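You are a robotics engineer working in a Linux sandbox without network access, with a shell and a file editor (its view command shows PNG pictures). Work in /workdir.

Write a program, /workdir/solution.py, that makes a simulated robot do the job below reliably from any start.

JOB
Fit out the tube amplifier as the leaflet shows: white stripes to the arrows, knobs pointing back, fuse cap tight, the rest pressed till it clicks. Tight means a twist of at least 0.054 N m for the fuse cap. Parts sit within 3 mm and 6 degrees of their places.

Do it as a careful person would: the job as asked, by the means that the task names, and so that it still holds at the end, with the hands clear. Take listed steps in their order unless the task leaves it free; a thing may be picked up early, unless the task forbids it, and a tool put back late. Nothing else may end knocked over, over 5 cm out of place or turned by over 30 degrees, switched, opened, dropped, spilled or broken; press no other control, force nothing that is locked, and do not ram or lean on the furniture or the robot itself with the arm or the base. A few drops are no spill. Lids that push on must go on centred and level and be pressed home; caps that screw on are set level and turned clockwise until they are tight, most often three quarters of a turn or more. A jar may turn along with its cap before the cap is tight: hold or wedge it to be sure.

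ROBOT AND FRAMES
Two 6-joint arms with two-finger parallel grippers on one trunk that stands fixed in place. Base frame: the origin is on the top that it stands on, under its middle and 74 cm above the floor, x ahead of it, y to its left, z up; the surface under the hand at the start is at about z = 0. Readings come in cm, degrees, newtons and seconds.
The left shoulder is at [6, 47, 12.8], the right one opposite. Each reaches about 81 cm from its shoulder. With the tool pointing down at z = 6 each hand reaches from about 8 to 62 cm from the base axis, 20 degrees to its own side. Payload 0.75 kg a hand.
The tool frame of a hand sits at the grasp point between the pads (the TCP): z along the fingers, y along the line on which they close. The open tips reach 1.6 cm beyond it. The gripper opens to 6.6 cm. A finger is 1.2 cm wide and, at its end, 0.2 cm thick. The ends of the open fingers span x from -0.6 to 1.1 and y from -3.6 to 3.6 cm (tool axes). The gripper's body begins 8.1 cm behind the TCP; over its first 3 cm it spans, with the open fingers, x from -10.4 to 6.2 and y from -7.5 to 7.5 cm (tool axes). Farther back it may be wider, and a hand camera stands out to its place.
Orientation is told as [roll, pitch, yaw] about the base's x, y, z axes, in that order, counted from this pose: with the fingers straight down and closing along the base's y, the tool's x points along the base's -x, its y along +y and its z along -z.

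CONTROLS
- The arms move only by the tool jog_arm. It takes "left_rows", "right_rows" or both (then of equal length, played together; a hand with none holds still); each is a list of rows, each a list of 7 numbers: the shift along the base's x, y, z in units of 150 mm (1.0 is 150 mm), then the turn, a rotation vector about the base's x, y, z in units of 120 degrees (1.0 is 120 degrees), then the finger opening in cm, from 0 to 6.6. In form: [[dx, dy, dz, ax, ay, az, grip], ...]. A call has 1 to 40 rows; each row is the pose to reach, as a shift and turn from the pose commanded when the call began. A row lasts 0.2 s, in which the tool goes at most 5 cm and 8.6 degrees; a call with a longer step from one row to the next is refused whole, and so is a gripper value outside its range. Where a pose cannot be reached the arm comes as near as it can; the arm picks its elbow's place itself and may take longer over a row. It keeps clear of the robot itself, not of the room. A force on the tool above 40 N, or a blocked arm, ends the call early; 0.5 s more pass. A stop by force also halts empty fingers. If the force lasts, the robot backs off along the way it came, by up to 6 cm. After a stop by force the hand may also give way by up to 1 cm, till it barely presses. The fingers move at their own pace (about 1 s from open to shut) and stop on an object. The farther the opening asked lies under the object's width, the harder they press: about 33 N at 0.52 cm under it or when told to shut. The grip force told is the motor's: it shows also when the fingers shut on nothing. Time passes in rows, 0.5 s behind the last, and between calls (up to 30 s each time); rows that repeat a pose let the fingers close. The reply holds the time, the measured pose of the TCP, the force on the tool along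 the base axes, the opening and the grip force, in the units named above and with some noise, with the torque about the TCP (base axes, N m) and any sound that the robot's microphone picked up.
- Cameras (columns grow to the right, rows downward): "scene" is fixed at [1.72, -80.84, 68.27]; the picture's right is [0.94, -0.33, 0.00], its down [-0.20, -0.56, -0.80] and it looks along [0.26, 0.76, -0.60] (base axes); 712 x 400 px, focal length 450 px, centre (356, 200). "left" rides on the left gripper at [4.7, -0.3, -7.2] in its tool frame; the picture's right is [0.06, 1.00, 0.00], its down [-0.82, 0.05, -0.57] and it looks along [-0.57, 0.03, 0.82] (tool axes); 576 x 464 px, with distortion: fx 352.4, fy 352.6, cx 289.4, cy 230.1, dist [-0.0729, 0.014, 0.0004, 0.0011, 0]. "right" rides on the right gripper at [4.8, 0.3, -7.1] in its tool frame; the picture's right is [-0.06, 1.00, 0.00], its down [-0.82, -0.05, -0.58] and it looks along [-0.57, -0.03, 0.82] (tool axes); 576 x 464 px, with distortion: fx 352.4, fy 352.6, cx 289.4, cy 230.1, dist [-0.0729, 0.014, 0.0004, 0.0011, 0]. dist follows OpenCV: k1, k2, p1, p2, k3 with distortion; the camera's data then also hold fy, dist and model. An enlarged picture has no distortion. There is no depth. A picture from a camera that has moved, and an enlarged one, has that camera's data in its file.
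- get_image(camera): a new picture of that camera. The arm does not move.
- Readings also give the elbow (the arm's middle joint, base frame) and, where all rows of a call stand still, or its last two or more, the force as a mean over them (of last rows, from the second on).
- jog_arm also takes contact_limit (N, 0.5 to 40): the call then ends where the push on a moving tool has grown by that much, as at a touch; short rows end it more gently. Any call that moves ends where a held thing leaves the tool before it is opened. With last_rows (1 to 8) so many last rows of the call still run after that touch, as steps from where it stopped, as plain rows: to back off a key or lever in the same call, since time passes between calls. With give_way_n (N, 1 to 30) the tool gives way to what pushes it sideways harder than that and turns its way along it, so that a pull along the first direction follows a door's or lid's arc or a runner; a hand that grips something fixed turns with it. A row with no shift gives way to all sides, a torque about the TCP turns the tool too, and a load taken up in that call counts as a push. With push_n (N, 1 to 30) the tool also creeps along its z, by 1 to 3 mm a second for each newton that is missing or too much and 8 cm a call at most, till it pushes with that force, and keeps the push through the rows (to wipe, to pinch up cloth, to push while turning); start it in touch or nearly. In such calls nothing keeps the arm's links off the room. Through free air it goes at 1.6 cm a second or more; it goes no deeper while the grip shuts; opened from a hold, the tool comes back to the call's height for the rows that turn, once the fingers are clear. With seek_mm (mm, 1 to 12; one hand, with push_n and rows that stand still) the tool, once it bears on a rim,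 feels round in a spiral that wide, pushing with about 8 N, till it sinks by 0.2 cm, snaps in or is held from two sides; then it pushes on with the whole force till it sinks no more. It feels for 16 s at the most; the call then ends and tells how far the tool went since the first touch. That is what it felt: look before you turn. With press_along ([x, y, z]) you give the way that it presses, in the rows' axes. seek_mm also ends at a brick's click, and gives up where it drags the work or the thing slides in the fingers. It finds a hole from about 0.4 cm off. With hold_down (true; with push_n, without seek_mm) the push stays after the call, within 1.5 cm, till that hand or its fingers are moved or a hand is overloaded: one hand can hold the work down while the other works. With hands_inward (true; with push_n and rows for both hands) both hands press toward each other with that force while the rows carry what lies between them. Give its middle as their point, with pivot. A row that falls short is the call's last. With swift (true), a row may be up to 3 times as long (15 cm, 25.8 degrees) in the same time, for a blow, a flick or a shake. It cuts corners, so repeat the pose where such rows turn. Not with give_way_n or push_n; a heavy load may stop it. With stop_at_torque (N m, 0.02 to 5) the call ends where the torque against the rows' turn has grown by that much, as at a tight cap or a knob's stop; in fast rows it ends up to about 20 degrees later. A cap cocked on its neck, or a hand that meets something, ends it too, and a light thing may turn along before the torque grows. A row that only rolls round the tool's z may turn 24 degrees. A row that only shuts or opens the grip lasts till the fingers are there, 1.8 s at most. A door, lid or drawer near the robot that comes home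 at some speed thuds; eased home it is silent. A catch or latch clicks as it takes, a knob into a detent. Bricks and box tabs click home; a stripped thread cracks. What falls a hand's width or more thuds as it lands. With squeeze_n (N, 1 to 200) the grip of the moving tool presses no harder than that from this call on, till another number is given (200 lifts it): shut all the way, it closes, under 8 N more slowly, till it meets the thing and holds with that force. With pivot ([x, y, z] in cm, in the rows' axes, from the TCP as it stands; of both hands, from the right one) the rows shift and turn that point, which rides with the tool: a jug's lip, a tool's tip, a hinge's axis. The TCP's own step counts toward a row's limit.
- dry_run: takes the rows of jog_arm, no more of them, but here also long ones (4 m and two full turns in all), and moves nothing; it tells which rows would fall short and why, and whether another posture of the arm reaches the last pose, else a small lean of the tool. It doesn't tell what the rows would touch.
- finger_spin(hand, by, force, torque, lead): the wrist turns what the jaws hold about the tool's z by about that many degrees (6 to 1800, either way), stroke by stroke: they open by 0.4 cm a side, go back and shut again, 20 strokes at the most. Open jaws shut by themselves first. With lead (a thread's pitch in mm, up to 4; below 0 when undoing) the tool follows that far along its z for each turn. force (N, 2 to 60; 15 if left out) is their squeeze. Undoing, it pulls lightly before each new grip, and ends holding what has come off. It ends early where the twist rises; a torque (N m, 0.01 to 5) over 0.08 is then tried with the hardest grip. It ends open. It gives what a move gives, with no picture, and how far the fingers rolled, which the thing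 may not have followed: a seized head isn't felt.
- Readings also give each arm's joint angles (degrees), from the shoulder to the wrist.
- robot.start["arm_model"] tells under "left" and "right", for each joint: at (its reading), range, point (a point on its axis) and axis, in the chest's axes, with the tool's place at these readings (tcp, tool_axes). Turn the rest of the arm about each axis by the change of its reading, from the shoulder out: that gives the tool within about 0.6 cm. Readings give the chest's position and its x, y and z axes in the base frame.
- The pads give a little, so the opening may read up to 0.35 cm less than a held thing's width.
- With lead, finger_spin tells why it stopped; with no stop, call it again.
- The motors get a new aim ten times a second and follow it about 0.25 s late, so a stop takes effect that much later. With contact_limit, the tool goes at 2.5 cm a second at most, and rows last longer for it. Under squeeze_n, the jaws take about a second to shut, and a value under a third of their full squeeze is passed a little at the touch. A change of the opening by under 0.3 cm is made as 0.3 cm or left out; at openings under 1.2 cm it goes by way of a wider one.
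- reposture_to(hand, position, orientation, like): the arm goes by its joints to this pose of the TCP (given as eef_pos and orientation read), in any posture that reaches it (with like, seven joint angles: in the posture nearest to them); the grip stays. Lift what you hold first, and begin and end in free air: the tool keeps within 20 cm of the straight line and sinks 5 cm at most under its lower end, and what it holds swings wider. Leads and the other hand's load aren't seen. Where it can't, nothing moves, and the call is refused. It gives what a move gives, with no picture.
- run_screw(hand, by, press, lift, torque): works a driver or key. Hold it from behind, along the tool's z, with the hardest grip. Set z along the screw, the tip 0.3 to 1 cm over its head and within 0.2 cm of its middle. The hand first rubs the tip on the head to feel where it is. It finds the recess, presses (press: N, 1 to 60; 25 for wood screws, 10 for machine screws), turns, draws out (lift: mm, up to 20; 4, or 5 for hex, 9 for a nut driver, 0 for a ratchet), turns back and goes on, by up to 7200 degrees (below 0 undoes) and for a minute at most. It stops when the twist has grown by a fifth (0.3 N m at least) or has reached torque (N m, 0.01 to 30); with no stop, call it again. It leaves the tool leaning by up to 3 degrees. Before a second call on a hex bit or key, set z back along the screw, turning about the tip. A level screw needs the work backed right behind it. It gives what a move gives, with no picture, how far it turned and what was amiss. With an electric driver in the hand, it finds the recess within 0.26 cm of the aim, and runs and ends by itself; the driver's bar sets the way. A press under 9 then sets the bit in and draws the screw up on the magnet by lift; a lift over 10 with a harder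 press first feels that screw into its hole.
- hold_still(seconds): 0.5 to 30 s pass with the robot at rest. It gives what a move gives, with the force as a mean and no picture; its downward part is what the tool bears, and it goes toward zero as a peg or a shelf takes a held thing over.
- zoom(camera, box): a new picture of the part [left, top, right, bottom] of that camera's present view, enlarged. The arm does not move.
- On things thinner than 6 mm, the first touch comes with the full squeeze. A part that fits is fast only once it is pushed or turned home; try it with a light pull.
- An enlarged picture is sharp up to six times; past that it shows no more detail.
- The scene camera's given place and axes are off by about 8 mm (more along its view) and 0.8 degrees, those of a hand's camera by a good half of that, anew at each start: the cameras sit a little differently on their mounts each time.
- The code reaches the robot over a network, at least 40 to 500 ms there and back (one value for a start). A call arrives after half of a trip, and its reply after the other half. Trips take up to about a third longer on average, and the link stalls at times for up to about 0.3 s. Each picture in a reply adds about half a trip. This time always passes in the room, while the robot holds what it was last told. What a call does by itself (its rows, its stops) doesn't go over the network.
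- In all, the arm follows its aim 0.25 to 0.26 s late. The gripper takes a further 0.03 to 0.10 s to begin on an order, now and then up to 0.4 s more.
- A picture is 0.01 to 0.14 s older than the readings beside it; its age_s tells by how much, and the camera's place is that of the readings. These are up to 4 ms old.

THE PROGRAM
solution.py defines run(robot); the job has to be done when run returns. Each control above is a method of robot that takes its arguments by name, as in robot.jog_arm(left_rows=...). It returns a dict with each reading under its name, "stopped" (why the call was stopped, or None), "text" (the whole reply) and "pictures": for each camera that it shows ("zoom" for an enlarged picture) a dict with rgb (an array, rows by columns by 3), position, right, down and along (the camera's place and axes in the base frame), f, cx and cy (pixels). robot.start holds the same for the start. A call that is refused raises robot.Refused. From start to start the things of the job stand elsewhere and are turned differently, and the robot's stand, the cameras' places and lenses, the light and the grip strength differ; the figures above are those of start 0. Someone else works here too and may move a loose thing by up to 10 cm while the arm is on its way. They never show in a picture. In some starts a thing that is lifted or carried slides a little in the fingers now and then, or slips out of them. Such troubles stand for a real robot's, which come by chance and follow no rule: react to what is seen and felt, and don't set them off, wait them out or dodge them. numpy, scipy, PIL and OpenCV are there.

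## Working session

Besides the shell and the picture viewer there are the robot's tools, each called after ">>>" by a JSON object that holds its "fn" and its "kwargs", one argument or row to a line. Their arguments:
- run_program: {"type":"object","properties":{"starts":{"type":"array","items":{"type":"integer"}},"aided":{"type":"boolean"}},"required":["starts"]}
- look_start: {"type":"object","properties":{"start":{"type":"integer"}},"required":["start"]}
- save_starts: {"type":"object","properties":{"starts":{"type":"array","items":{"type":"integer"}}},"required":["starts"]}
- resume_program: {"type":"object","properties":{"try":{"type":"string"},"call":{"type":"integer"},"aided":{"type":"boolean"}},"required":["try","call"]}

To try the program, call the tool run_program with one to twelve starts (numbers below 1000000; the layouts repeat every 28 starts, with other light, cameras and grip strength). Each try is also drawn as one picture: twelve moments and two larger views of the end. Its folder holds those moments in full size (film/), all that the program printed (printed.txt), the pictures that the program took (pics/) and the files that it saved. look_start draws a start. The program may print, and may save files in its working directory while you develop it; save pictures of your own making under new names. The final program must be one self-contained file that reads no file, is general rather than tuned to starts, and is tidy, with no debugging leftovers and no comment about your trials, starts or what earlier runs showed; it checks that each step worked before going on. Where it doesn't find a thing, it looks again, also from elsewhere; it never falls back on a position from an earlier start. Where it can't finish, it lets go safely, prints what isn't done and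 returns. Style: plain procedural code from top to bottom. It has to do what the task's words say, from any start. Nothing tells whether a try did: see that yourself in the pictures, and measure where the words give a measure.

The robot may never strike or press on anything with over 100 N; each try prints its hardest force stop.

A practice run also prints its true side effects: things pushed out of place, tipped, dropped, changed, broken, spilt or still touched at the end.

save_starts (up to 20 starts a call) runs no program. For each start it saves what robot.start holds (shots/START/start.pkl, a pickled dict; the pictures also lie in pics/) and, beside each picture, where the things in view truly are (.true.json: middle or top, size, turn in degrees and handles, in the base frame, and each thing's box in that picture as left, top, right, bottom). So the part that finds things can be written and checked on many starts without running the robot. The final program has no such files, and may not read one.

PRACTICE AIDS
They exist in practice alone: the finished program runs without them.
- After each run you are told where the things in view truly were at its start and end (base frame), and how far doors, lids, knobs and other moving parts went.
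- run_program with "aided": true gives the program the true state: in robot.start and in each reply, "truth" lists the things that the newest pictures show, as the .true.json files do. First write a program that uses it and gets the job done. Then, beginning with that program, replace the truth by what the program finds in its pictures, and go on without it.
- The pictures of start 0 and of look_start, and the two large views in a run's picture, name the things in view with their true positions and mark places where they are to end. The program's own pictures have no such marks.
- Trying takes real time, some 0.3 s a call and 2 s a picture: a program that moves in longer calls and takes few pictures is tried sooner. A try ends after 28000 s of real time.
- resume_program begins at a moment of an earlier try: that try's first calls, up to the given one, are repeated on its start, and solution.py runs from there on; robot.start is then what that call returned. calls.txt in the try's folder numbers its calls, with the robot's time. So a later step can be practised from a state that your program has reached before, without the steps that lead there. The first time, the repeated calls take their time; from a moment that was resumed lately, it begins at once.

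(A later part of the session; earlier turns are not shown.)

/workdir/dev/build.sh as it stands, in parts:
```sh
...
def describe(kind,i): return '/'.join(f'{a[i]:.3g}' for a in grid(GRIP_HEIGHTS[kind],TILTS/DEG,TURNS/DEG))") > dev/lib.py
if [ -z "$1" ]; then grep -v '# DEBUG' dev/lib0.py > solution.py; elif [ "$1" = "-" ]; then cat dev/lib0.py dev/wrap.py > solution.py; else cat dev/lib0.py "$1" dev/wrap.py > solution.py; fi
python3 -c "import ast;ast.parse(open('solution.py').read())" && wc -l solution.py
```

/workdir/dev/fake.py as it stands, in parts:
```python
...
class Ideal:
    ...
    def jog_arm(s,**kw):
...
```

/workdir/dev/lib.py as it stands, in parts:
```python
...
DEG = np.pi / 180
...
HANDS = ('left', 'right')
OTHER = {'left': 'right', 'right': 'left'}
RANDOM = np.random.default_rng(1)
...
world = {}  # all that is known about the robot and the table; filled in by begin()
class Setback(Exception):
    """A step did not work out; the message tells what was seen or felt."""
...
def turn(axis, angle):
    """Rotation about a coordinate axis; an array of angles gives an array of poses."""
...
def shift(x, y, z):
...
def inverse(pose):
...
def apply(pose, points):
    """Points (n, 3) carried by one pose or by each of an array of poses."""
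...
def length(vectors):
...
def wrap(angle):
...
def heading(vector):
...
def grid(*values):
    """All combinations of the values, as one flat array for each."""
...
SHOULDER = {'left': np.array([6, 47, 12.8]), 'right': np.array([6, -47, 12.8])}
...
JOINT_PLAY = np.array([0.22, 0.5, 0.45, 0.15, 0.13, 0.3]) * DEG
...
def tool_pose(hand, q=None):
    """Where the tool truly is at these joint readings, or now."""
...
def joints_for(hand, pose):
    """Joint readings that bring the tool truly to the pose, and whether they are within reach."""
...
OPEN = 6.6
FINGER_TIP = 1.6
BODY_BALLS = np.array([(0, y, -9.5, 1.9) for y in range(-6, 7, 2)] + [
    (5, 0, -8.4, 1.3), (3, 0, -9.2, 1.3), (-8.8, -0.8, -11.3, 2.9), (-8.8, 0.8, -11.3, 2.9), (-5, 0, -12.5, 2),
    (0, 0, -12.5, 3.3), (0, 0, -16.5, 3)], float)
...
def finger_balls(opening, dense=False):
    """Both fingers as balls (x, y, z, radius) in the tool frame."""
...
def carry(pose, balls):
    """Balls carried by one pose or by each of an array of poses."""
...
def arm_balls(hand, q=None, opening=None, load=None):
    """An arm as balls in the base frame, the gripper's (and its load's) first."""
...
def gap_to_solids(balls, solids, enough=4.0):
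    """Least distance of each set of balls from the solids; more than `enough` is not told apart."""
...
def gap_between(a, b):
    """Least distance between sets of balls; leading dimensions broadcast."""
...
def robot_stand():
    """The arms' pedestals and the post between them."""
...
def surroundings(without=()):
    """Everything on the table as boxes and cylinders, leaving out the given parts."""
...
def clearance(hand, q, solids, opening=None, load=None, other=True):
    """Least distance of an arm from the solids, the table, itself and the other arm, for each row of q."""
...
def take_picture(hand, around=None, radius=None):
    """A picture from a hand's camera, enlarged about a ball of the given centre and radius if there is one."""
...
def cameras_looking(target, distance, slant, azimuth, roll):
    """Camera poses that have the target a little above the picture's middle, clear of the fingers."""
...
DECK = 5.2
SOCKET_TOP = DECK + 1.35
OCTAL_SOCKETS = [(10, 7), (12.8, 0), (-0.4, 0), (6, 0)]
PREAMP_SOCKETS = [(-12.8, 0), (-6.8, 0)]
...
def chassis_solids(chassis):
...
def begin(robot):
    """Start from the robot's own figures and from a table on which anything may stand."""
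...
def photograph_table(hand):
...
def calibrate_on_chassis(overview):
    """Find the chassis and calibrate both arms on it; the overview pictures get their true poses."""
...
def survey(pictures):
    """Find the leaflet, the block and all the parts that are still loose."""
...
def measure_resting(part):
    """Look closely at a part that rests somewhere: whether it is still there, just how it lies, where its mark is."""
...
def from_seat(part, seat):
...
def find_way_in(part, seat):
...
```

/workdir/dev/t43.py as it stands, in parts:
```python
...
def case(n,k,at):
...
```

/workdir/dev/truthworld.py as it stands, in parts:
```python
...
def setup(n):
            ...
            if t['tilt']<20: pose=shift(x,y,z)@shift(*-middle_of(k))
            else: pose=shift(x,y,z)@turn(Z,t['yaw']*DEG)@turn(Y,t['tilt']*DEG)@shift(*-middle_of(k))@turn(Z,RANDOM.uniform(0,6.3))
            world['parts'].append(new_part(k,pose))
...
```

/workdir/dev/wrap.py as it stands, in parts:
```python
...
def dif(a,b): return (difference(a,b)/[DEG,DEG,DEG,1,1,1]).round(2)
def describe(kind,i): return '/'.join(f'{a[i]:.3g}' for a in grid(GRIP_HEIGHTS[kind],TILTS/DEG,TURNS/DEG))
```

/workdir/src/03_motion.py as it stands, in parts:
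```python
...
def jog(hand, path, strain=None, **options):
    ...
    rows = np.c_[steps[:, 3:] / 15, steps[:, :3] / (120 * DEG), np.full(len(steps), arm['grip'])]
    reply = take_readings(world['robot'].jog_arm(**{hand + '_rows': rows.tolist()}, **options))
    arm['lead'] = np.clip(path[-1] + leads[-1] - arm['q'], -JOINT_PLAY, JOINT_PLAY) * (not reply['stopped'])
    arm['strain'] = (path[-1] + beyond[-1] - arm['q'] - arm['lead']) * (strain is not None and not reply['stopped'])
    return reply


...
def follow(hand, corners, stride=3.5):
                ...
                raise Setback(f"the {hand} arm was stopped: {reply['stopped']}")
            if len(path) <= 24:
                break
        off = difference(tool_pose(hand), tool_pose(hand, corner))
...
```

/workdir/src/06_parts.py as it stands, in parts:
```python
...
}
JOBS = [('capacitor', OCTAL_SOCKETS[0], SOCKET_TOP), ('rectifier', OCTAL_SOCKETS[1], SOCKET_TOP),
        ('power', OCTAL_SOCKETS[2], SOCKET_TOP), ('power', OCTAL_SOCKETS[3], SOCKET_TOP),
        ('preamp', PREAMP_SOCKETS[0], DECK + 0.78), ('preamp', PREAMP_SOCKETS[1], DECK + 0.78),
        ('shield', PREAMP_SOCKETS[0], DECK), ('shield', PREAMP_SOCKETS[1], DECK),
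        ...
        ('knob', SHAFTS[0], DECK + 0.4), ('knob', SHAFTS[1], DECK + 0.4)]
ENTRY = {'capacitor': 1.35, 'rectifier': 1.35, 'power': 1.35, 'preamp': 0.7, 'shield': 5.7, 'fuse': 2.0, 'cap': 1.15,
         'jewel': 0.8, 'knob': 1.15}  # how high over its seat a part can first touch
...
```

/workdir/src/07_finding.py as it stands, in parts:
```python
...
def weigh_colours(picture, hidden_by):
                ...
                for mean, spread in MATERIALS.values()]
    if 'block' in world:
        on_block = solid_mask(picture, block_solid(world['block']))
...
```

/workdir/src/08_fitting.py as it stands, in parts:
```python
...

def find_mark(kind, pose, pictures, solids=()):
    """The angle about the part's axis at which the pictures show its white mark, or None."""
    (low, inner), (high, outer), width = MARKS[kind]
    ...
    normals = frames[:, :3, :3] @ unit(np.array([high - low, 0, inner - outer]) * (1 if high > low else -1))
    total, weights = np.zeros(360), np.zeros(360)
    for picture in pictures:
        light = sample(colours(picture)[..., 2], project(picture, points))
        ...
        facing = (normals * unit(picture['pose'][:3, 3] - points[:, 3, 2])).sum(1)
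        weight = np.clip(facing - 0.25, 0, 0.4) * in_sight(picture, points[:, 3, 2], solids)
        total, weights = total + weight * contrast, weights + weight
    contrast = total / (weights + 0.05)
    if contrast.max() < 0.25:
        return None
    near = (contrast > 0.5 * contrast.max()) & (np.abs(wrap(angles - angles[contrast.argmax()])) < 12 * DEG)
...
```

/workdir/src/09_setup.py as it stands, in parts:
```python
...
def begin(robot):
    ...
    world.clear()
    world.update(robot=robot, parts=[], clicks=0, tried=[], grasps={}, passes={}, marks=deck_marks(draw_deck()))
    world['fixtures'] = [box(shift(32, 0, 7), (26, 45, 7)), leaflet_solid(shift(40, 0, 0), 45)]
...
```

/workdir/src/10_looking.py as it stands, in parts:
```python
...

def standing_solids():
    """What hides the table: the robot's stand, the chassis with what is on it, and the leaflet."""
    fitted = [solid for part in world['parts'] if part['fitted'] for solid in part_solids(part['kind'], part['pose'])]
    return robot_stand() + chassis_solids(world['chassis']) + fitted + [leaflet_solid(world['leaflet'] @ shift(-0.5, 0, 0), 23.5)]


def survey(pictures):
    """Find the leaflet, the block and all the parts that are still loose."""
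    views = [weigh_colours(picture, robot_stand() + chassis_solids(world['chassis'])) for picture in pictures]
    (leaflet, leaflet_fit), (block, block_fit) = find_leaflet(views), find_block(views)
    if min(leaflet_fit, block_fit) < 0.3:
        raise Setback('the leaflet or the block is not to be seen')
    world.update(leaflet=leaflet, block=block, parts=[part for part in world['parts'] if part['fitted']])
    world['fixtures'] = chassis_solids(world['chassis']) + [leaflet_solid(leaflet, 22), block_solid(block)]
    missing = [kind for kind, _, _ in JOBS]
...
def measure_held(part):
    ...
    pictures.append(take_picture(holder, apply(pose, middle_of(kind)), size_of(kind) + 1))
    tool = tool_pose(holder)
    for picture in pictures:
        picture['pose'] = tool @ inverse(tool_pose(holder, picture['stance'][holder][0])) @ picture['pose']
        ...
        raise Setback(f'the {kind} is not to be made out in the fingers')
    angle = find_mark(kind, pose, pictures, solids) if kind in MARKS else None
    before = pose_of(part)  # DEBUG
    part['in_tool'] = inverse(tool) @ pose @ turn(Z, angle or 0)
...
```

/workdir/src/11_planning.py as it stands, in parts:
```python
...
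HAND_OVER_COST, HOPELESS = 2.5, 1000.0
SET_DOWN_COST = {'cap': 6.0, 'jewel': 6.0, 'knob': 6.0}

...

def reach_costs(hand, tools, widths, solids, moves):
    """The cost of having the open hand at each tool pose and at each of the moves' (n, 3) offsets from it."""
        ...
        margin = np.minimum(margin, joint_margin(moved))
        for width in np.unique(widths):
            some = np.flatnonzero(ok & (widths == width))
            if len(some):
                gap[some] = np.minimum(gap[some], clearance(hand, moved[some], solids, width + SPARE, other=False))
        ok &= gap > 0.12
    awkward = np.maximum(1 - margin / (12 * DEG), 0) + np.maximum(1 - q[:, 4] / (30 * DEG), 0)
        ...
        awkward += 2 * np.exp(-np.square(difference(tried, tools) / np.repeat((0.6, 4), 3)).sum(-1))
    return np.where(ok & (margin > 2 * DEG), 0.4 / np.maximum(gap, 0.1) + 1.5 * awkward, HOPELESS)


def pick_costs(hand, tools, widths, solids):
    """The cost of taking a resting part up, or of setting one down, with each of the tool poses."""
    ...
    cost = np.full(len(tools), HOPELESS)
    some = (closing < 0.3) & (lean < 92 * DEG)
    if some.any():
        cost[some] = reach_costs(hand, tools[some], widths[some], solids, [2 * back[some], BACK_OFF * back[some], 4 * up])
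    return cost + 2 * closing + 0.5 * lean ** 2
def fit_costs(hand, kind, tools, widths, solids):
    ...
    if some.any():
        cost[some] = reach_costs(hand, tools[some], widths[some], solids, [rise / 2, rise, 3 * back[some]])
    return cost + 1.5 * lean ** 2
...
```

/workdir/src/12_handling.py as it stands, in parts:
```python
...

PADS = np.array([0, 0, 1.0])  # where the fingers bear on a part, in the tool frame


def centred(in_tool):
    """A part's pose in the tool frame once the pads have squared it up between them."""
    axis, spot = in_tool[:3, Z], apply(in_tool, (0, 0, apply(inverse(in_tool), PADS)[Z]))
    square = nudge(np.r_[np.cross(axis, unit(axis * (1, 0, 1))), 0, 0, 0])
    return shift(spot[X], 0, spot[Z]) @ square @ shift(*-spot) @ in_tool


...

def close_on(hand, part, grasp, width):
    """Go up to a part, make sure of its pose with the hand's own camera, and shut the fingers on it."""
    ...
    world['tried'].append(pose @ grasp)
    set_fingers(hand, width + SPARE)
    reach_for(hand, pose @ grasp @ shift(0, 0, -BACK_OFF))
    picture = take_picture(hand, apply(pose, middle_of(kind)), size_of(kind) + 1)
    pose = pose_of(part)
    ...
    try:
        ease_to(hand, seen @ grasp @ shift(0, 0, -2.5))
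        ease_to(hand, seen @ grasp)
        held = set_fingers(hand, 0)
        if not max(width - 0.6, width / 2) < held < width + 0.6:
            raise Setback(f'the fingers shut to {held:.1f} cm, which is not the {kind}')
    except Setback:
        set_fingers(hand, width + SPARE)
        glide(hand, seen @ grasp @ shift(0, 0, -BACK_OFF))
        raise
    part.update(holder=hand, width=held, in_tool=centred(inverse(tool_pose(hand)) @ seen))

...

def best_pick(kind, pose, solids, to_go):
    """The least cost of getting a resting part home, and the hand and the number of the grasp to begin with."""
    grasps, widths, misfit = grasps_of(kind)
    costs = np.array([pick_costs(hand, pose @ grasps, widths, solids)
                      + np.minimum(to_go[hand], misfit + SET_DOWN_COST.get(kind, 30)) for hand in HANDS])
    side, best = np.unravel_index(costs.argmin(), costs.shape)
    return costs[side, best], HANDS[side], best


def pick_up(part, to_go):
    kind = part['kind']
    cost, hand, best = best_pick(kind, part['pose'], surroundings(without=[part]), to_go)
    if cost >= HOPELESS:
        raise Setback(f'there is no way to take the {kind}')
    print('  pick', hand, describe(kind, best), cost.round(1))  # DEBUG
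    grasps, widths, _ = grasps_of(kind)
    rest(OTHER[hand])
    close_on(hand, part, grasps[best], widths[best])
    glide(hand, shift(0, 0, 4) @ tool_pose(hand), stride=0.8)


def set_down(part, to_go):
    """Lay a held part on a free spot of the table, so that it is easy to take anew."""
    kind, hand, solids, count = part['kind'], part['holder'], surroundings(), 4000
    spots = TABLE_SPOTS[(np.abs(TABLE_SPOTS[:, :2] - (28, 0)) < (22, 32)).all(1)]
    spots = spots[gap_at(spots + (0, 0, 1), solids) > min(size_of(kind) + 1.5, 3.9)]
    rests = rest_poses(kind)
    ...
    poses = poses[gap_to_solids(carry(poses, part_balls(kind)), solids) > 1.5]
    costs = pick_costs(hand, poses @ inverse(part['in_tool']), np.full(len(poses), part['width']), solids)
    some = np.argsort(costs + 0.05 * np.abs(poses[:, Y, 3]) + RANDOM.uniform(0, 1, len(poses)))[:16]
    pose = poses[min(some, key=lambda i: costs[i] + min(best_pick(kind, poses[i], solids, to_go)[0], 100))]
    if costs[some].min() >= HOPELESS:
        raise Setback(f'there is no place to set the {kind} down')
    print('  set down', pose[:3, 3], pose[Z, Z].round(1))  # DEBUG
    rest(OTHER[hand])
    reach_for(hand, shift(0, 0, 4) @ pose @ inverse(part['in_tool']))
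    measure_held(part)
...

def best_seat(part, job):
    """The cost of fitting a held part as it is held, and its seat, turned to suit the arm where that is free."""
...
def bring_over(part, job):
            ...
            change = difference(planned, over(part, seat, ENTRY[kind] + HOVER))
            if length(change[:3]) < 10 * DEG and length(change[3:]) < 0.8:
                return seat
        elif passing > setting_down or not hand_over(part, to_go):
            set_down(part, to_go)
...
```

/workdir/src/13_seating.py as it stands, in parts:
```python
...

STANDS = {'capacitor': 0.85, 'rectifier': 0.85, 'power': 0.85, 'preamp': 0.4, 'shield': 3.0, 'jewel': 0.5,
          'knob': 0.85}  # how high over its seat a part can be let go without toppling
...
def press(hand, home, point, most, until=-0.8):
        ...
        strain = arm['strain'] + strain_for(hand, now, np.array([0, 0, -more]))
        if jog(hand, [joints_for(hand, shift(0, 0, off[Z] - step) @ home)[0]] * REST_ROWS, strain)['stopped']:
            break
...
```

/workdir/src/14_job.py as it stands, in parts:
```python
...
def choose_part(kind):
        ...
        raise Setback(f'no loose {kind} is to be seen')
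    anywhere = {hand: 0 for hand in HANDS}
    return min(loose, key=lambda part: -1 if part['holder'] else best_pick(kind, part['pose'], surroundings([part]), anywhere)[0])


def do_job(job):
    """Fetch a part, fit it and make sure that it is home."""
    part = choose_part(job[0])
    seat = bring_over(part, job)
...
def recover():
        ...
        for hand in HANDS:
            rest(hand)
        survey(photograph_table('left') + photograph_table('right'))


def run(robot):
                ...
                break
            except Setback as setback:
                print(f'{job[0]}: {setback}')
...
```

View /workdir/view/a.png

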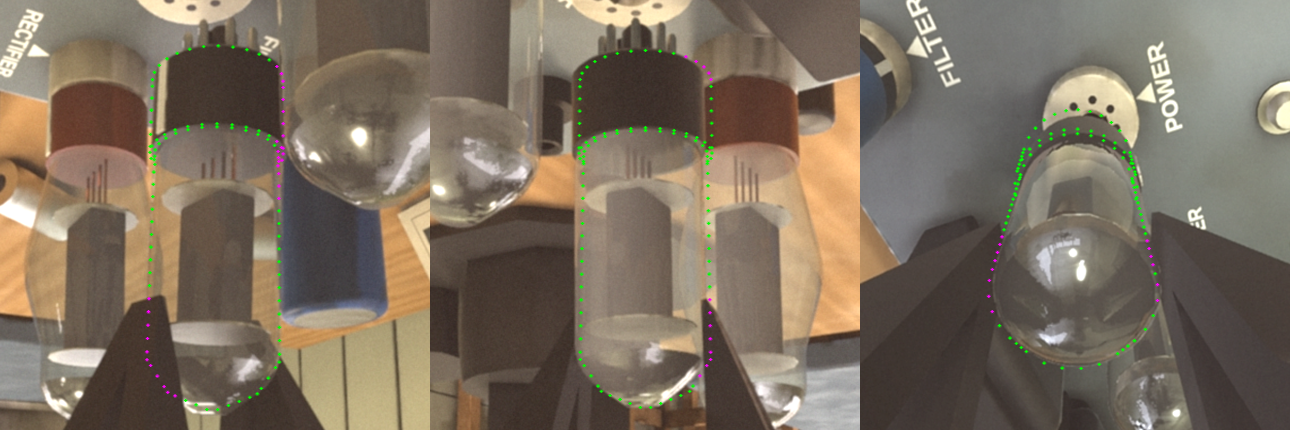

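```bash
cd /workdir && python3 - <<'E'
def sub(f,a,b,n=1):
    s=open(f).read(); assert s.count(a)>=1,(f,a); open(f,'w').write(s.replace(a,b) if n==0 else s.replace(a,b,n))
g='src/03_motion.py'
sub(g,"""    reply = take_readings(world['robot'].jog_arm(**{hand + '_rows': rows.tolist()}, **options))
    arm['lead'] = np.clip(path[-1] + leads[-1] - arm['q'], -JOINT_PLAY, JOINT_PLAY) * (not reply['stopped'])
    arm['strain'] = (path[-1] + beyond[-1] - arm['q'] - arm['lead']) * (strain is not None and not reply['stopped'])
    return reply
""","""    arm.update(lead=np.zeros(6), strain=np.zeros(6))
    reply = take_readings(world['robot'].jog_arm(**{hand + '_rows': rows.tolist()}, **options))
    reply['cut_short'] = bool(reply['stopped']) or 'out of reach' in reply['text']
    if not reply['cut_short']:
        arm['lead'] = np.clip(path[-1] + leads[-1] - arm['q'], -JOINT_PLAY, JOINT_PLAY)
        arm['strain'] = (path[-1] + beyond[-1] - arm['q'] - arm['lead']) * (strain is not None)
    return reply
""")
sub(g,"""            if len(path) <= 24:
                break""","""            if len(path) <= 24 or reply['cut_short']:
                break""")
sub('src/13_seating.py',"* REST_ROWS, strain)['stopped']:","* REST_ROWS, strain)['cut_short']:")
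sub('src/13_seating.py',"'capacitor': 0.85, 'rectifier': 0.85, 'power': 0.85","'capacitor': 0.75, 'rectifier': 0.75, 'power': 0.75")
g='src/06_parts.py'
sub(g,"""JOBS = [('capacitor', OCTAL_SOCKETS[0], SOCKET_TOP), ('rectifier', OCTAL_SOCKETS[1], SOCKET_TOP),
        ('power', OCTAL_SOCKETS[2], SOCKET_TOP), ('power', OCTAL_SOCKETS[3], SOCKET_TOP),
        ('preamp', PREAMP_SOCKETS[0], DECK + 0.78), ('preamp', PREAMP_SOCKETS[1], DECK + 0.78),""",
"""JOBS = [('capacitor', OCTAL_SOCKETS[0], DECK + 1.45), ('rectifier', OCTAL_SOCKETS[1], DECK + 1.45),
        ('power', OCTAL_SOCKETS[2], DECK + 1.45), ('power', OCTAL_SOCKETS[3], DECK + 1.45),
        ('preamp', PREAMP_SOCKETS[0], DECK + 0.8), ('preamp', PREAMP_SOCKETS[1], DECK + 0.8),""")
sub(g,"'capacitor': 1.35, 'rectifier': 1.35, 'power': 1.35","'capacitor': 1.25, 'rectifier': 1.25, 'power': 1.25")
g='src/08_fitting.py'
sub(g,"def find_mark(kind, pose, pictures, solids=()):\n    \"\"\"The angle about the part's axis at which the pictures show its white mark, or None.\"\"\"",
"def find_mark(kind, pose, pictures, solids, most_aslant=75 * DEG):\n    \"\"\"The angle about the part's axis at which the pictures show its white mark, or None.\"\"\"")
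sub(g,"""    total, weights = np.zeros(360), np.zeros(360)
""","""    total, weights, squarest = np.zeros((3, 360))
""")
sub(g,"""        weight = np.clip(facing - 0.25, 0, 0.4) * in_sight(picture, points[:, 3, 2], solids)
        total, weights = total + weight * contrast, weights + weight
    contrast = total / (weights + 0.05)
    if contrast.max() < 0.25:
""","""        facing *= in_sight(picture, points[:, 3, 2], solids)
        weight = np.clip(facing - 0.25, 0, 0.4)
        total, weights, squarest = total + weight * contrast, weights + weight, np.maximum(squarest, facing)
    contrast = total / (weights + 0.05)
    if contrast.max() < 0.25 or squarest[contrast.argmax()] < np.cos(most_aslant):
""")
g='src/10_looking.py'
sub(g,"""    angle = find_mark(kind, pose, pictures, solids) if kind in MARKS else None
    before""","""    angle = find_mark(kind, pose, pictures, solids, 52 * DEG) if kind in MARKS else None
    part['mark_seen'] |= angle is not None
    before""")
sub(g,"""    tool = tool_pose(holder)
    for picture in pictures:""","""    rest(hand)
    tool = tool_pose(holder)
    for picture in pictures:""")
sub(g,"""    views = [weigh_colours(picture, robot_stand() + chassis_solids(world['chassis'])) for picture in pictures]
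""","""    world.update(block=None, parts=[part for part in world['parts'] if part['fitted']])
    views = [weigh_colours(picture, robot_stand() + chassis_solids(world['chassis']) + fitted_solids()) for picture in pictures]
""")
sub(g,"    world.update(leaflet=leaflet, block=block, parts=[part for part in world['parts'] if part['fitted']])\n","    world.update(leaflet=leaflet, block=block)\n")
sub(g,"""def standing_solids():
    \"\"\"What hides the table: the robot's stand, the chassis with what is on it, and the leaflet.\"\"\"
    fitted = [solid for part in world['parts'] if part['fitted'] for solid in part_solids(part['kind'], part['pose'])]
    return robot_stand() + chassis_solids(world['chassis']) + fitted + [leaflet_solid(world['leaflet'] @ shift(-0.5, 0, 0), 23.5)]
""","""def fitted_solids():
    return [solid for part in world['parts'] if part['fitted'] for solid in part_solids(part['kind'], part['pose'])]


def standing_solids():
    \"\"\"What hides the table: the robot's stand, the chassis with what is on it, and the leaflet.\"\"\"
    leaflet = leaflet_solid(world['leaflet'] @ shift(-0.5, 0, 0), 23.5)
    return robot_stand() + chassis_solids(world['chassis']) + fitted_solids() + [leaflet]
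""")
sub('src/07_finding.py',"if 'block' in world:","if world['block'] is not None:")
g='src/11_planning.py'
sub(g,"def reach_costs(hand, tools, widths, solids, moves):","def reach_costs(hand, tools, openings, solids, moves):")
sub(g,"""        for width in np.unique(widths):
            some = np.flatnonzero(ok & (widths == width))
            if len(some):
                gap[some] = np.minimum(gap[some], clearance(hand, moved[some], solids, width + SPARE, other=False))
""","""        for opening in np.unique(openings[ok]):
            some = np.flatnonzero(ok & (openings == opening))
            gap[some] = np.minimum(gap[some], clearance(hand, moved[some], solids, opening, other=False))
""")
sub(g,"def pick_costs(hand, tools, widths, solids):","def pick_costs(hand, tools, openings, solids, most_roll=0.3):")
sub(g,"(closing < 0.3)","(closing < most_roll)")
sub(g,"reach_costs(hand, tools[some], widths[some], solids, [2 * back","reach_costs(hand, tools[some], openings[some], solids, [2 * back")
sub(g,"reach_costs(hand, tools[some], widths[some], solids, [rise / 2","reach_costs(hand, tools[some], widths[some] + SPARE, solids, [rise / 2")
sub(g,"SET_DOWN_COST = {'cap': 6.0, 'jewel': 6.0, 'knob': 6.0}","SET_DOWN_COST = {kind: 6.0 if kind in ('cap', 'jewel', 'knob') else 14.0 for kind in OUTLINES}")
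sub(g,"""def reach_costs(""","""def pinches_of(kind):
    \"\"\"Shallow grasps for getting a part out of a tight spot, from the side or end to end, and their widths.\"\"\"
    heights = outline(kind)[0]
    ends = (0.4, heights[-1] - 1.2) if kind in ('preamp', 'shield') else ()
    height, tilt, azimuth = grid(GRIP_HEIGHTS[kind] + ends, TILTS, np.arange(0, 360, 10) * DEG)
    grasps, widths = turn(Z, azimuth) @ shift(0, 0, height) @ turn(Y, np.pi + tilt), 2 * radius_at(kind, height)
    if np.ptp(heights) < OPEN - 0.5:
        azimuth, side, aside = grid(np.arange(0, 360, 10) * DEG, (-90 * DEG, 90 * DEG), (-0.4, -0.2, 0, 0.2, 0.4))
        lengthwise = shift(*middle_of(kind)) @ turn(Z, azimuth) @ turn(X, side) @ shift(aside - 0.1, 0, 0)
        grasps, widths = np.vstack([grasps, lengthwise]), np.r_[widths, np.full(len(side), np.ptp(heights))]
    grasps = grasps @ shift(0, 0, 0.3 - FINGER_TIP)
    clear = gap_between(carry(grasps, BODY_BALLS), part_balls(kind)) > 0.8
    for width in np.unique(widths):
        clear[widths == width] &= gap_between(carry(grasps[widths == width], finger_balls(width)), part_balls(kind)) > -0.12
    return grasps[clear], widths[clear]


def reach_costs(""")
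g='src/12_handling.py'
sub(g,"""    axis, spot = in_tool[:3, Z], apply(in_tool, (0, 0, apply(inverse(in_tool), PADS)[Z]))
""","""    axis, spot = in_tool[:3, Z], apply(in_tool, (0, 0, apply(inverse(in_tool), PADS)[Z]))
    if abs(axis[Y]) > 0.7:
        return in_tool
""")
sub(g,"def close_on(hand, part, grasp, width):","def close_on(hand, part, grasp, width, spare=SPARE):")
sub(g,"    set_fingers(hand, width + SPARE)\n    reach_for(hand, pose @ grasp @ shift(0, 0, -BACK_OFF))\n","    set_fingers(hand, width + SPARE)\n    reach_for(hand, pose @ grasp @ shift(0, 0, -BACK_OFF))\n")
sub(g,"""    try:
        ease_to(hand, seen @ grasp @ shift(0, 0, -2.5))
""","""    try:
        if spare < SPARE:
            set_fingers(hand, width + spare)
        ease_to(hand, seen @ grasp @ shift(0, 0, -2.5))
""")
sub(g,"""    except Setback:
        set_fingers(hand, width + SPARE)
""","""    except Setback:
        set_fingers(hand, width + spare)
""")
sub(g,"part.update(holder=hand, width=held, in_tool=","part.update(holder=hand, width=held, mark_seen=False, in_tool=")
s=open(g).read(); a=s.index("def best_pick("); b=s.index("def set_down(")
s=s[:a]+'''def best_pick(kind, pose, solids, to_go):
    """The least cost of getting a resting part home, and the hand, grasp, width and spare opening to begin with."""
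    grasps, widths, misfit = grasps_of(kind)
    choices = []
    for hand in HANDS:
        costs = pick_costs(hand, pose @ grasps, widths + SPARE, solids) + np.minimum(to_go[hand], misfit + SET_DOWN_COST[kind])
        choices.append((costs.min(), hand, grasps[costs.argmin()], widths[costs.argmin()], SPARE))
    if min(choice[0] for choice in choices) > SET_DOWN_COST[kind] + 2:
        grasps, widths = pinches_of(kind)
        for hand in HANDS:
            costs = pick_costs(hand, pose @ grasps, widths + SPARE / 2, solids, 0.55) + SET_DOWN_COST[kind] + 2
            choices.append((costs.min(), hand, grasps[costs.argmin()], widths[costs.argmin()], SPARE / 2))
    return min(choices, key=lambda choice: choice[0])


def pick_up(part, to_go):
    cost, hand, *grip = best_pick(part['kind'], part['pose'], surroundings(without=[part]), to_go)
    if cost >= HOPELESS:
        raise Setback(f"there is no way to take the {part['kind']}")
    print('  pick', hand, describe(grip[0]), grip[2], cost.round(1))  # DEBUG
    rest(OTHER[hand])
    close_on(hand, part, *grip)
    glide(hand, shift(0, 0, 4) @ tool_pose(hand), stride=0.8)


'''+s[b:]
open(g,'w').write(s)
sub(g,"np.full(len(poses), part['width']), solids)","np.full(len(poses), part['width'] + SPARE), solids, 0.55)")
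sub(g,"SET_DOWN_COST.get(kind, 30)","SET_DOWN_COST[kind]",0)
sub(g,"describe(kind, best)","describe(grasps[best])")
sub(g,"""def best_seat(""","""def show_mark(part):
    \"\"\"Hold a part up in free air with its mark towards the other hand's camera, and measure it there.\"\"\"
    kind, hand = part['kind'], part['holder']
    for azimuth, roll in zip(RANDOM.normal(0, 20 * DEG, 20), RANDOM.uniform(0, 2 * np.pi, 20)):
        viewer = cameras_looking(middle_of(kind), 20, 70 * DEG, azimuth, roll) @ inverse(world[OTHER[hand]]['mount'])
        place = meeting(hand, inverse(part['in_tool']), viewer, kind, (part['width'], OPEN))
        if place is not None:
            reach_for(hand, place @ inverse(part['in_tool']))
            measure_held(part)
            break
    if not part['mark_seen']:
        part['in_tool'] = part['in_tool'] @ turn(Z, 100 * DEG)


def best_seat(""")
sub(g,"""            if length(change[:3]) < 10 * DEG and length(change[3:]) < 0.8:
                return seat
""","""            if kind in MARKS and not part['mark_seen']:
                show_mark(part)
            elif length(change[:3]) < 12 * DEG and length(change[3:]) < 0.8:
                return seat
""")
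sub('src/14_job.py',"            except Setback as setback:","            except (Setback, robot.Refused) as setback:")
sub('src/09_setup.py',"parts=[], clicks=0","parts=[], block=None, clicks=0")
d='''def describe(G):
    p=apply(G,(0,0,1.)); return f'h{p[2]:.1f}/t{np.arccos(-G[2,2])/DEG:.0f}/a{(heading(G[:3,1])/DEG-90)%360:.0f}'+('/end' if abs(G[2,1])>.7 else '')
'''
s=open('dev/wrap.py').read(); s=s[:s.index('def describe')]+d; open('dev/wrap.py','w').write(s)
s=open('dev/build.sh').read(); a=s.index("def describe"); b=s.index('")',a); s=s[:a]+"def describe(G): return ''"+s[b:]; open('dev/build.sh','w').write(s)
E
dev/build.sh - && cd dev && sed -i 's/@turn(Z,RANDOM.uniform(0,6.3))/@turn(Z,RANDOM.uniform(0,6.3)*(k in MARKS))/' truthworld.py && cat > t41.py <<'E'
from truthworld import *
for n in range(28):
    setup(n); out=[]; any_={h:0 for h in HANDS}
    for job in JOBS:
        k=job[0]; L=[p for p in world['parts'] if p['kind']==k and not p['fitted']]
        if not L: continue
        c=[best_pick(k,p['pose'],surroundings([p]),any_) for p in L]; i=int(np.argmin([x[0] for x in c])); p=L[i]; c=c[i]
        if c[0]>2.5: out.append(f"{k}:{c[0]:.1f}@{apply(p['pose'],middle_of(k)).round()} w{c[3]:.1f} gap{clearance(c[1],joints_for(c[1],p['pose']@c[2])[0],surroundings([p]),c[3]+c[4],other=False):.2f}")
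        p.update(fitted=True,pose=seat_of(job))
    if out: print(n,' '.join(out),flush=True)
E
time OMP_NUM_THREADS=1 python3 t41.py
```

```text
2138 solution.py
1 rectifier:17.0@[37. -6.  2.] w4.3 gap0.67
2 preamp:16.9@[22. 18.  1.] w5.6 gap0.46
10 preamp:4.0@[50.  6.  1.] w2.1 gap0.14
14 preamp:1000.0@[22. 11.  1.] w2.1 gap-0.76
16 preamp:16.7@[14.  5.  1.] w5.6 gap0.66
18 preamp:17.0@[39. 16.  1.] w5.6 gap0.42
24 preamp:17.0@[26. 21.  1.] w5.6 gap0.38
25 capacitor:2.8@[22. 55.  2.] w3.5 gap0.16 preamp:1000.0@[19. 39.  1.] w2.1 gap-2.34
real	0m19.751s
user	0m19.588s
sys	0m0.132s
```

```bash
cd /workdir/dev && cat > t45.py <<'E'
from t43 import *
for n,k,at in (CASES[4],CASES[9]):
    p=case(n,k,at); so=surroundings([p]); G,W=pinches_of(k); T=p['pose']@G
    for name,m in (('side',W<5),('end',W>5)):
        ok=m&(np.abs(T[:,2,1])<.55)&(T[:,2,2]<-.1); r=best(T[ok],W[ok],so,.6); t=T[ok][r[2]]; h='left' if r[1]=='l' else 'right'
        q=joints_for(h,t)[0]; b=arm_balls(h,q,W[ok][r[2]]+.6); nf=len(finger_balls(3))
        print(n,name,r[:2],'z',t[:3,2],'x',t[:3,0],'fing',gap_to_solids(b[:nf],so).round(2),'body',gap_to_solids(b[nf:-5],so).round(2),'hub',length((apply(t,(0,0,-12))-SHOULDER[h])[:2]).round(1))
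E
OMP_NUM_THREADS=1 python3 t45.py
```

```text
14 side (np.float64(-0.34348502972505085), 'l') z [-0.  0. -1.] x [ 0.98 -0.17 -0.  ] fing -0.34 body 0.42 hub 40.4
14 end (np.float64(0.2740656822071332), 'l') z [-0.  0. -1.] x [0.17 0.98 0.  ] fing 0.27 body 1.73 hub 39.9
25 side (np.float64(-0.26536159923899005), 'l') z [ 0.39  0.69 -0.61] x [-0.32  0.72  0.61] fing -0.23 body 0.07 hub 19.9
25 end (np.float64(0.0262735874770455), 'l') z [-0.34  0.02 -0.94] x [ 0.94 -0.05 -0.34] fing 0.03 body 1.44 hub 18.6
```

```bash
cd /workdir && python3 - <<'E'
def sub(f,a,b,n=1):
    s=open(f).read(); assert s.count(a)>=1,(f,a); open(f,'w').write(s.replace(a,b) if n==0 else s.replace(a,b,n))
g='src/11_planning.py'
sub(g,"def reach_costs(hand, tools, openings, solids, moves):","def reach_costs(hand, tools, openings, solids, moves, least_gap=0.12):")
sub(g,"ok &= gap > 0.12","ok &= gap > least_gap")
sub(g,"0.4 / np.maximum(gap, 0.1) + 1.5 * awkward","0.4 / np.maximum(gap - least_gap + 0.12, 0.1) + 1.5 * awkward")
sub(g,"def pick_costs(hand, tools, openings, solids, most_roll=0.3):","def pick_costs(hand, tools, openings, solids, most_roll=0.3, least_gap=0.12):")
sub(g,"BACK_OFF * back[some], 4 * up])","BACK_OFF * back[some], 4 * up], least_gap)")
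g='src/12_handling.py'
sub(g,"solids, 0.55) + SET_DOWN_COST[kind] + 2","solids, 0.55, -0.15) + SET_DOWN_COST[kind] + 2")
sub(g,"def best_pick(kind, pose, solids, to_go):","def best_pick(kind, pose, solids, to_go=NO_FURTHER):")
sub(g,"def pick_up(part, to_go):","def pick_up(part, to_go=NO_FURTHER):")
sub(g,"def set_down(part, to_go):","def set_down(part, to_go=NO_FURTHER):")
sub(g,"in the tool frame\n","in the tool frame\nNO_FURTHER = {'left': 0, 'right': 0}  # the costs to go where any grasp will do\n")
sub(g,"""    pose = poses[min(some, key=lambda i: costs[i] + min(best_pick(kind, poses[i], solids, to_go)[0], 100))]
    if costs[some].min() >= HOPELESS:
        raise Setback(f'there is no place to set the {kind} down')
""","""    if costs[some].min() >= HOPELESS:
        raise Setback(f'there is no place to set the {kind} down')
    solids += [solid for job in JOBS for solid in part_solids(job[0], seat_of(job))]
    pose = poses[min(some, key=lambda i: costs[i] + min(best_pick(kind, poses[i], solids, to_go)[0], 100))]
""")
g='src/14_job.py'
sub(g,"""    anywhere = {hand: 0 for hand in HANDS}
""","")
sub(g,"surroundings([part]), anywhere)[0])","surroundings([part]))[0])")
sub(g,"""def do_job(job):
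    \"\"\"Fetch a part, fit it and make sure that it is home.\"\"\"
""","""def clear_the_way(job):
    \"\"\"Move aside any loose part that could no longer be taken once the job's part stands in its seat.\"\"\"
    for part in [part for part in world['parts'] if not part['fitted']]:
        kind, solids = part['kind'], surroundings([part])
        later = solids + part_solids(job[0], seat_of(job))
        if best_pick(kind, part['pose'], later)[0] >= HOPELESS > best_pick(kind, part['pose'], solids)[0]:
            measure_resting(part)
            pick_up(part)
            set_down(part)


def do_job(job):
    \"\"\"Fetch a part, fit it and make sure that it is home.\"\"\"
    if all(part['holder'] is None for part in world['parts']):
        clear_the_way(job)
""")
E
cat > dev/e13.py <<'E'
def screw_on(part,seat):
    hand=part['holder']; R=world['robot']
    find_way_in(part,seat); push_in(part,seat,8)
    take_picture(hand,apply(seat,middle_of('cap')),3); print(truth_of(part),from_seat(part,seat),world[hand]['q']/DEG)
    checkpoint('capon')
def measure_standing(*a): pass
def experiment(robot):
    begin(robot)
    overview = photograph_table('left') + photograph_table('right')
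    calibrate_on_chassis(overview); survey(overview)
    for n in (8,9): print('==',n); do_job(JOBS[n])
E
dev/build.sh dev/e13.py
```

```text
2163 solution.py
```

>>> {"fn": "run_program", "kwargs": {
  "starts": [2],
  "aided": true
}}

```text
start 2: the program ran to its end; ended at 402 s after 169 calls; force stops 0; side effects: amp fuse cap is still touched; picture: runs/033_start2/film.png
truly, at the start (base frame, cm): amplifier chassis middle [31.6, -7.5, 5.9], turned -89.0 degrees; filter capacitor middle [41.4, 33.8, 1.8], turned 91.0 degrees; brown-based rectifier tube middle [54.6, 21.2, 2.1], turned 45.0 degrees; black-based power tube middle [17.6, 32.6, 1.6], turned -124.0 degrees; black-based power tube middle [48.2, -12.2, 1.6], turned -100.0 degrees; small preamp tube middle [21.5, 18.5, 1.0], turned -104.0 degrees; small preamp tube middle [21.1, 13.0, 1.0], turned 53.0 degrees; tube shield middle [35.6, -41.0, 1.4], turned 148.0 degrees; tube shield middle [52.4, -39.1, 1.4], turned -158.0 degrees; fuse cap middle [29.6, -30.8, 1.4], turned 71.0 degrees; pilot lamp jewel middle [40.5, -26.7, 0.9], turned -72.0 degrees; pointer knob middle [48.7, -19.5, 1.0], turned -33.0 degrees; drilled tube block middle [33.0, 18.6, 1.0], turned -86.0 degrees; amplifier leaflet middle [66.0, -12.0, 13.3], turned -86.0 degrees
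truly, at the end (base frame, cm): amplifier chassis middle [31.6, -7.5, 5.9], turned -89.0 degrees; glass fuse middle [24.9, -18.8, 6.8], turned -169.0 degrees; filter capacitor middle [41.4, 33.8, 1.8], turned 91.0 degrees; brown-based rectifier tube middle [54.6, 21.2, 2.1], turned 45.0 degrees; black-based power tube middle [17.6, 32.6, 1.6], turned -124.0 degrees; black-based power tube middle [48.2, -12.2, 1.6], turned -100.0 degrees; small preamp tube middle [21.5, 18.5, 1.0], turned -104.0 degrees; small preamp tube middle [21.1, 13.0, 1.0], turned 53.0 degrees; tube shield middle [35.6, -41.0, 1.4], turned 148.0 degrees; tube shield middle [52.4, -39.1, 1.4], turned -158.0 degrees; fuse cap middle [25.6, -18.1, 9.4], turned -101.0 degrees; pilot lamp jewel middle [40.5, -26.7, 0.9], turned -72.0 degrees; pointer knob middle [48.7, -19.5, 1.0], turned -33.0 degrees; drilled tube block middle [33.1, 18.5, 1.0], turned -86.0 degrees; amplifier leaflet middle [66.0, -12.0, 13.3], turned -86.0 degrees
calibrated on 24 pictures to 0.48 px
== 8
  rest fit 0.82 [0.16 0.12 0.08] t0 y-86
  pick right h3.1/t30/a75 1.2 2.2
  relook 0.84 [-0.01  0.1  -0.01]
  hover right 1.6 [ 74.  -6. 123. -34.  58.  91.]
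  held 0.8 None [-0.    0.1   0.36 -0.03 -0.01  0.23] [-0.01  0.12 -0.07] t0 y-165
checkpoint hover8 call 116
   2.26:-0 2.08:0(0.17) 2.01:7(0.14) 
     dab [-0. -0.] [0.07 0.12 2.01]
   2.27:-1 1.99:2 1.67:2 1.23:2 
     dab [-0.   -0.04] [ 0.01 -0.07  1.23]
   1.23:2 0.83:2 0.46:2 0.42:10 
== 9
  rest fit 0.77 [-0.15  0.16  0.05] t0 y71
  pick right h2.0/t0/a30 1.2 0.6
  relook 0.81 [-0.    0.06 -0.01]
  hover right 0.4 [  57.    1.  111.   -0.   68. -153.]
  held 0.61 None [-0.42  2.23 -0.32 -0.01 -0.11 -0.02] [ 0.24  0.47 -0.04] t0 y-103
checkpoint hover9 call 165
Traceback (most recent call last):
  File "solution.py", line 2125, in run
    try: _main(Proxy(robot))
         ~~~~~^^^^^^^^^^^^^^
  File "solution.py", line 2094, in experiment
    for n in (8,9): print('==',n); do_job(JOBS[n])
                                   ~~~~~~^^^^^^^^^
  File "solution.py", line 2047, in do_job
    {'fuse': drop_in, 'cap': screw_on}.get(job[0], press_home)(part, seat)
    ~~~~~~~~~~~~~~~~~~~~~~~~~~~~~~~~~~~~~~~~~~~~~~~~~~~~~~~~~~^^^^^^^^^^^^
  File "solution.py", line 2086, in screw_on
    find_way_in(part,seat); push_in(part,seat,8)
    ~~~~~~~~~~~^^^^^^^^^^^
  File "solution.py", line 1930, in find_way_in
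    raise Setback(f"the {part['kind']} is held up over its seat")
<run_path>.Setback: the cap is held up over its seat

calls 170 cpu 44
```

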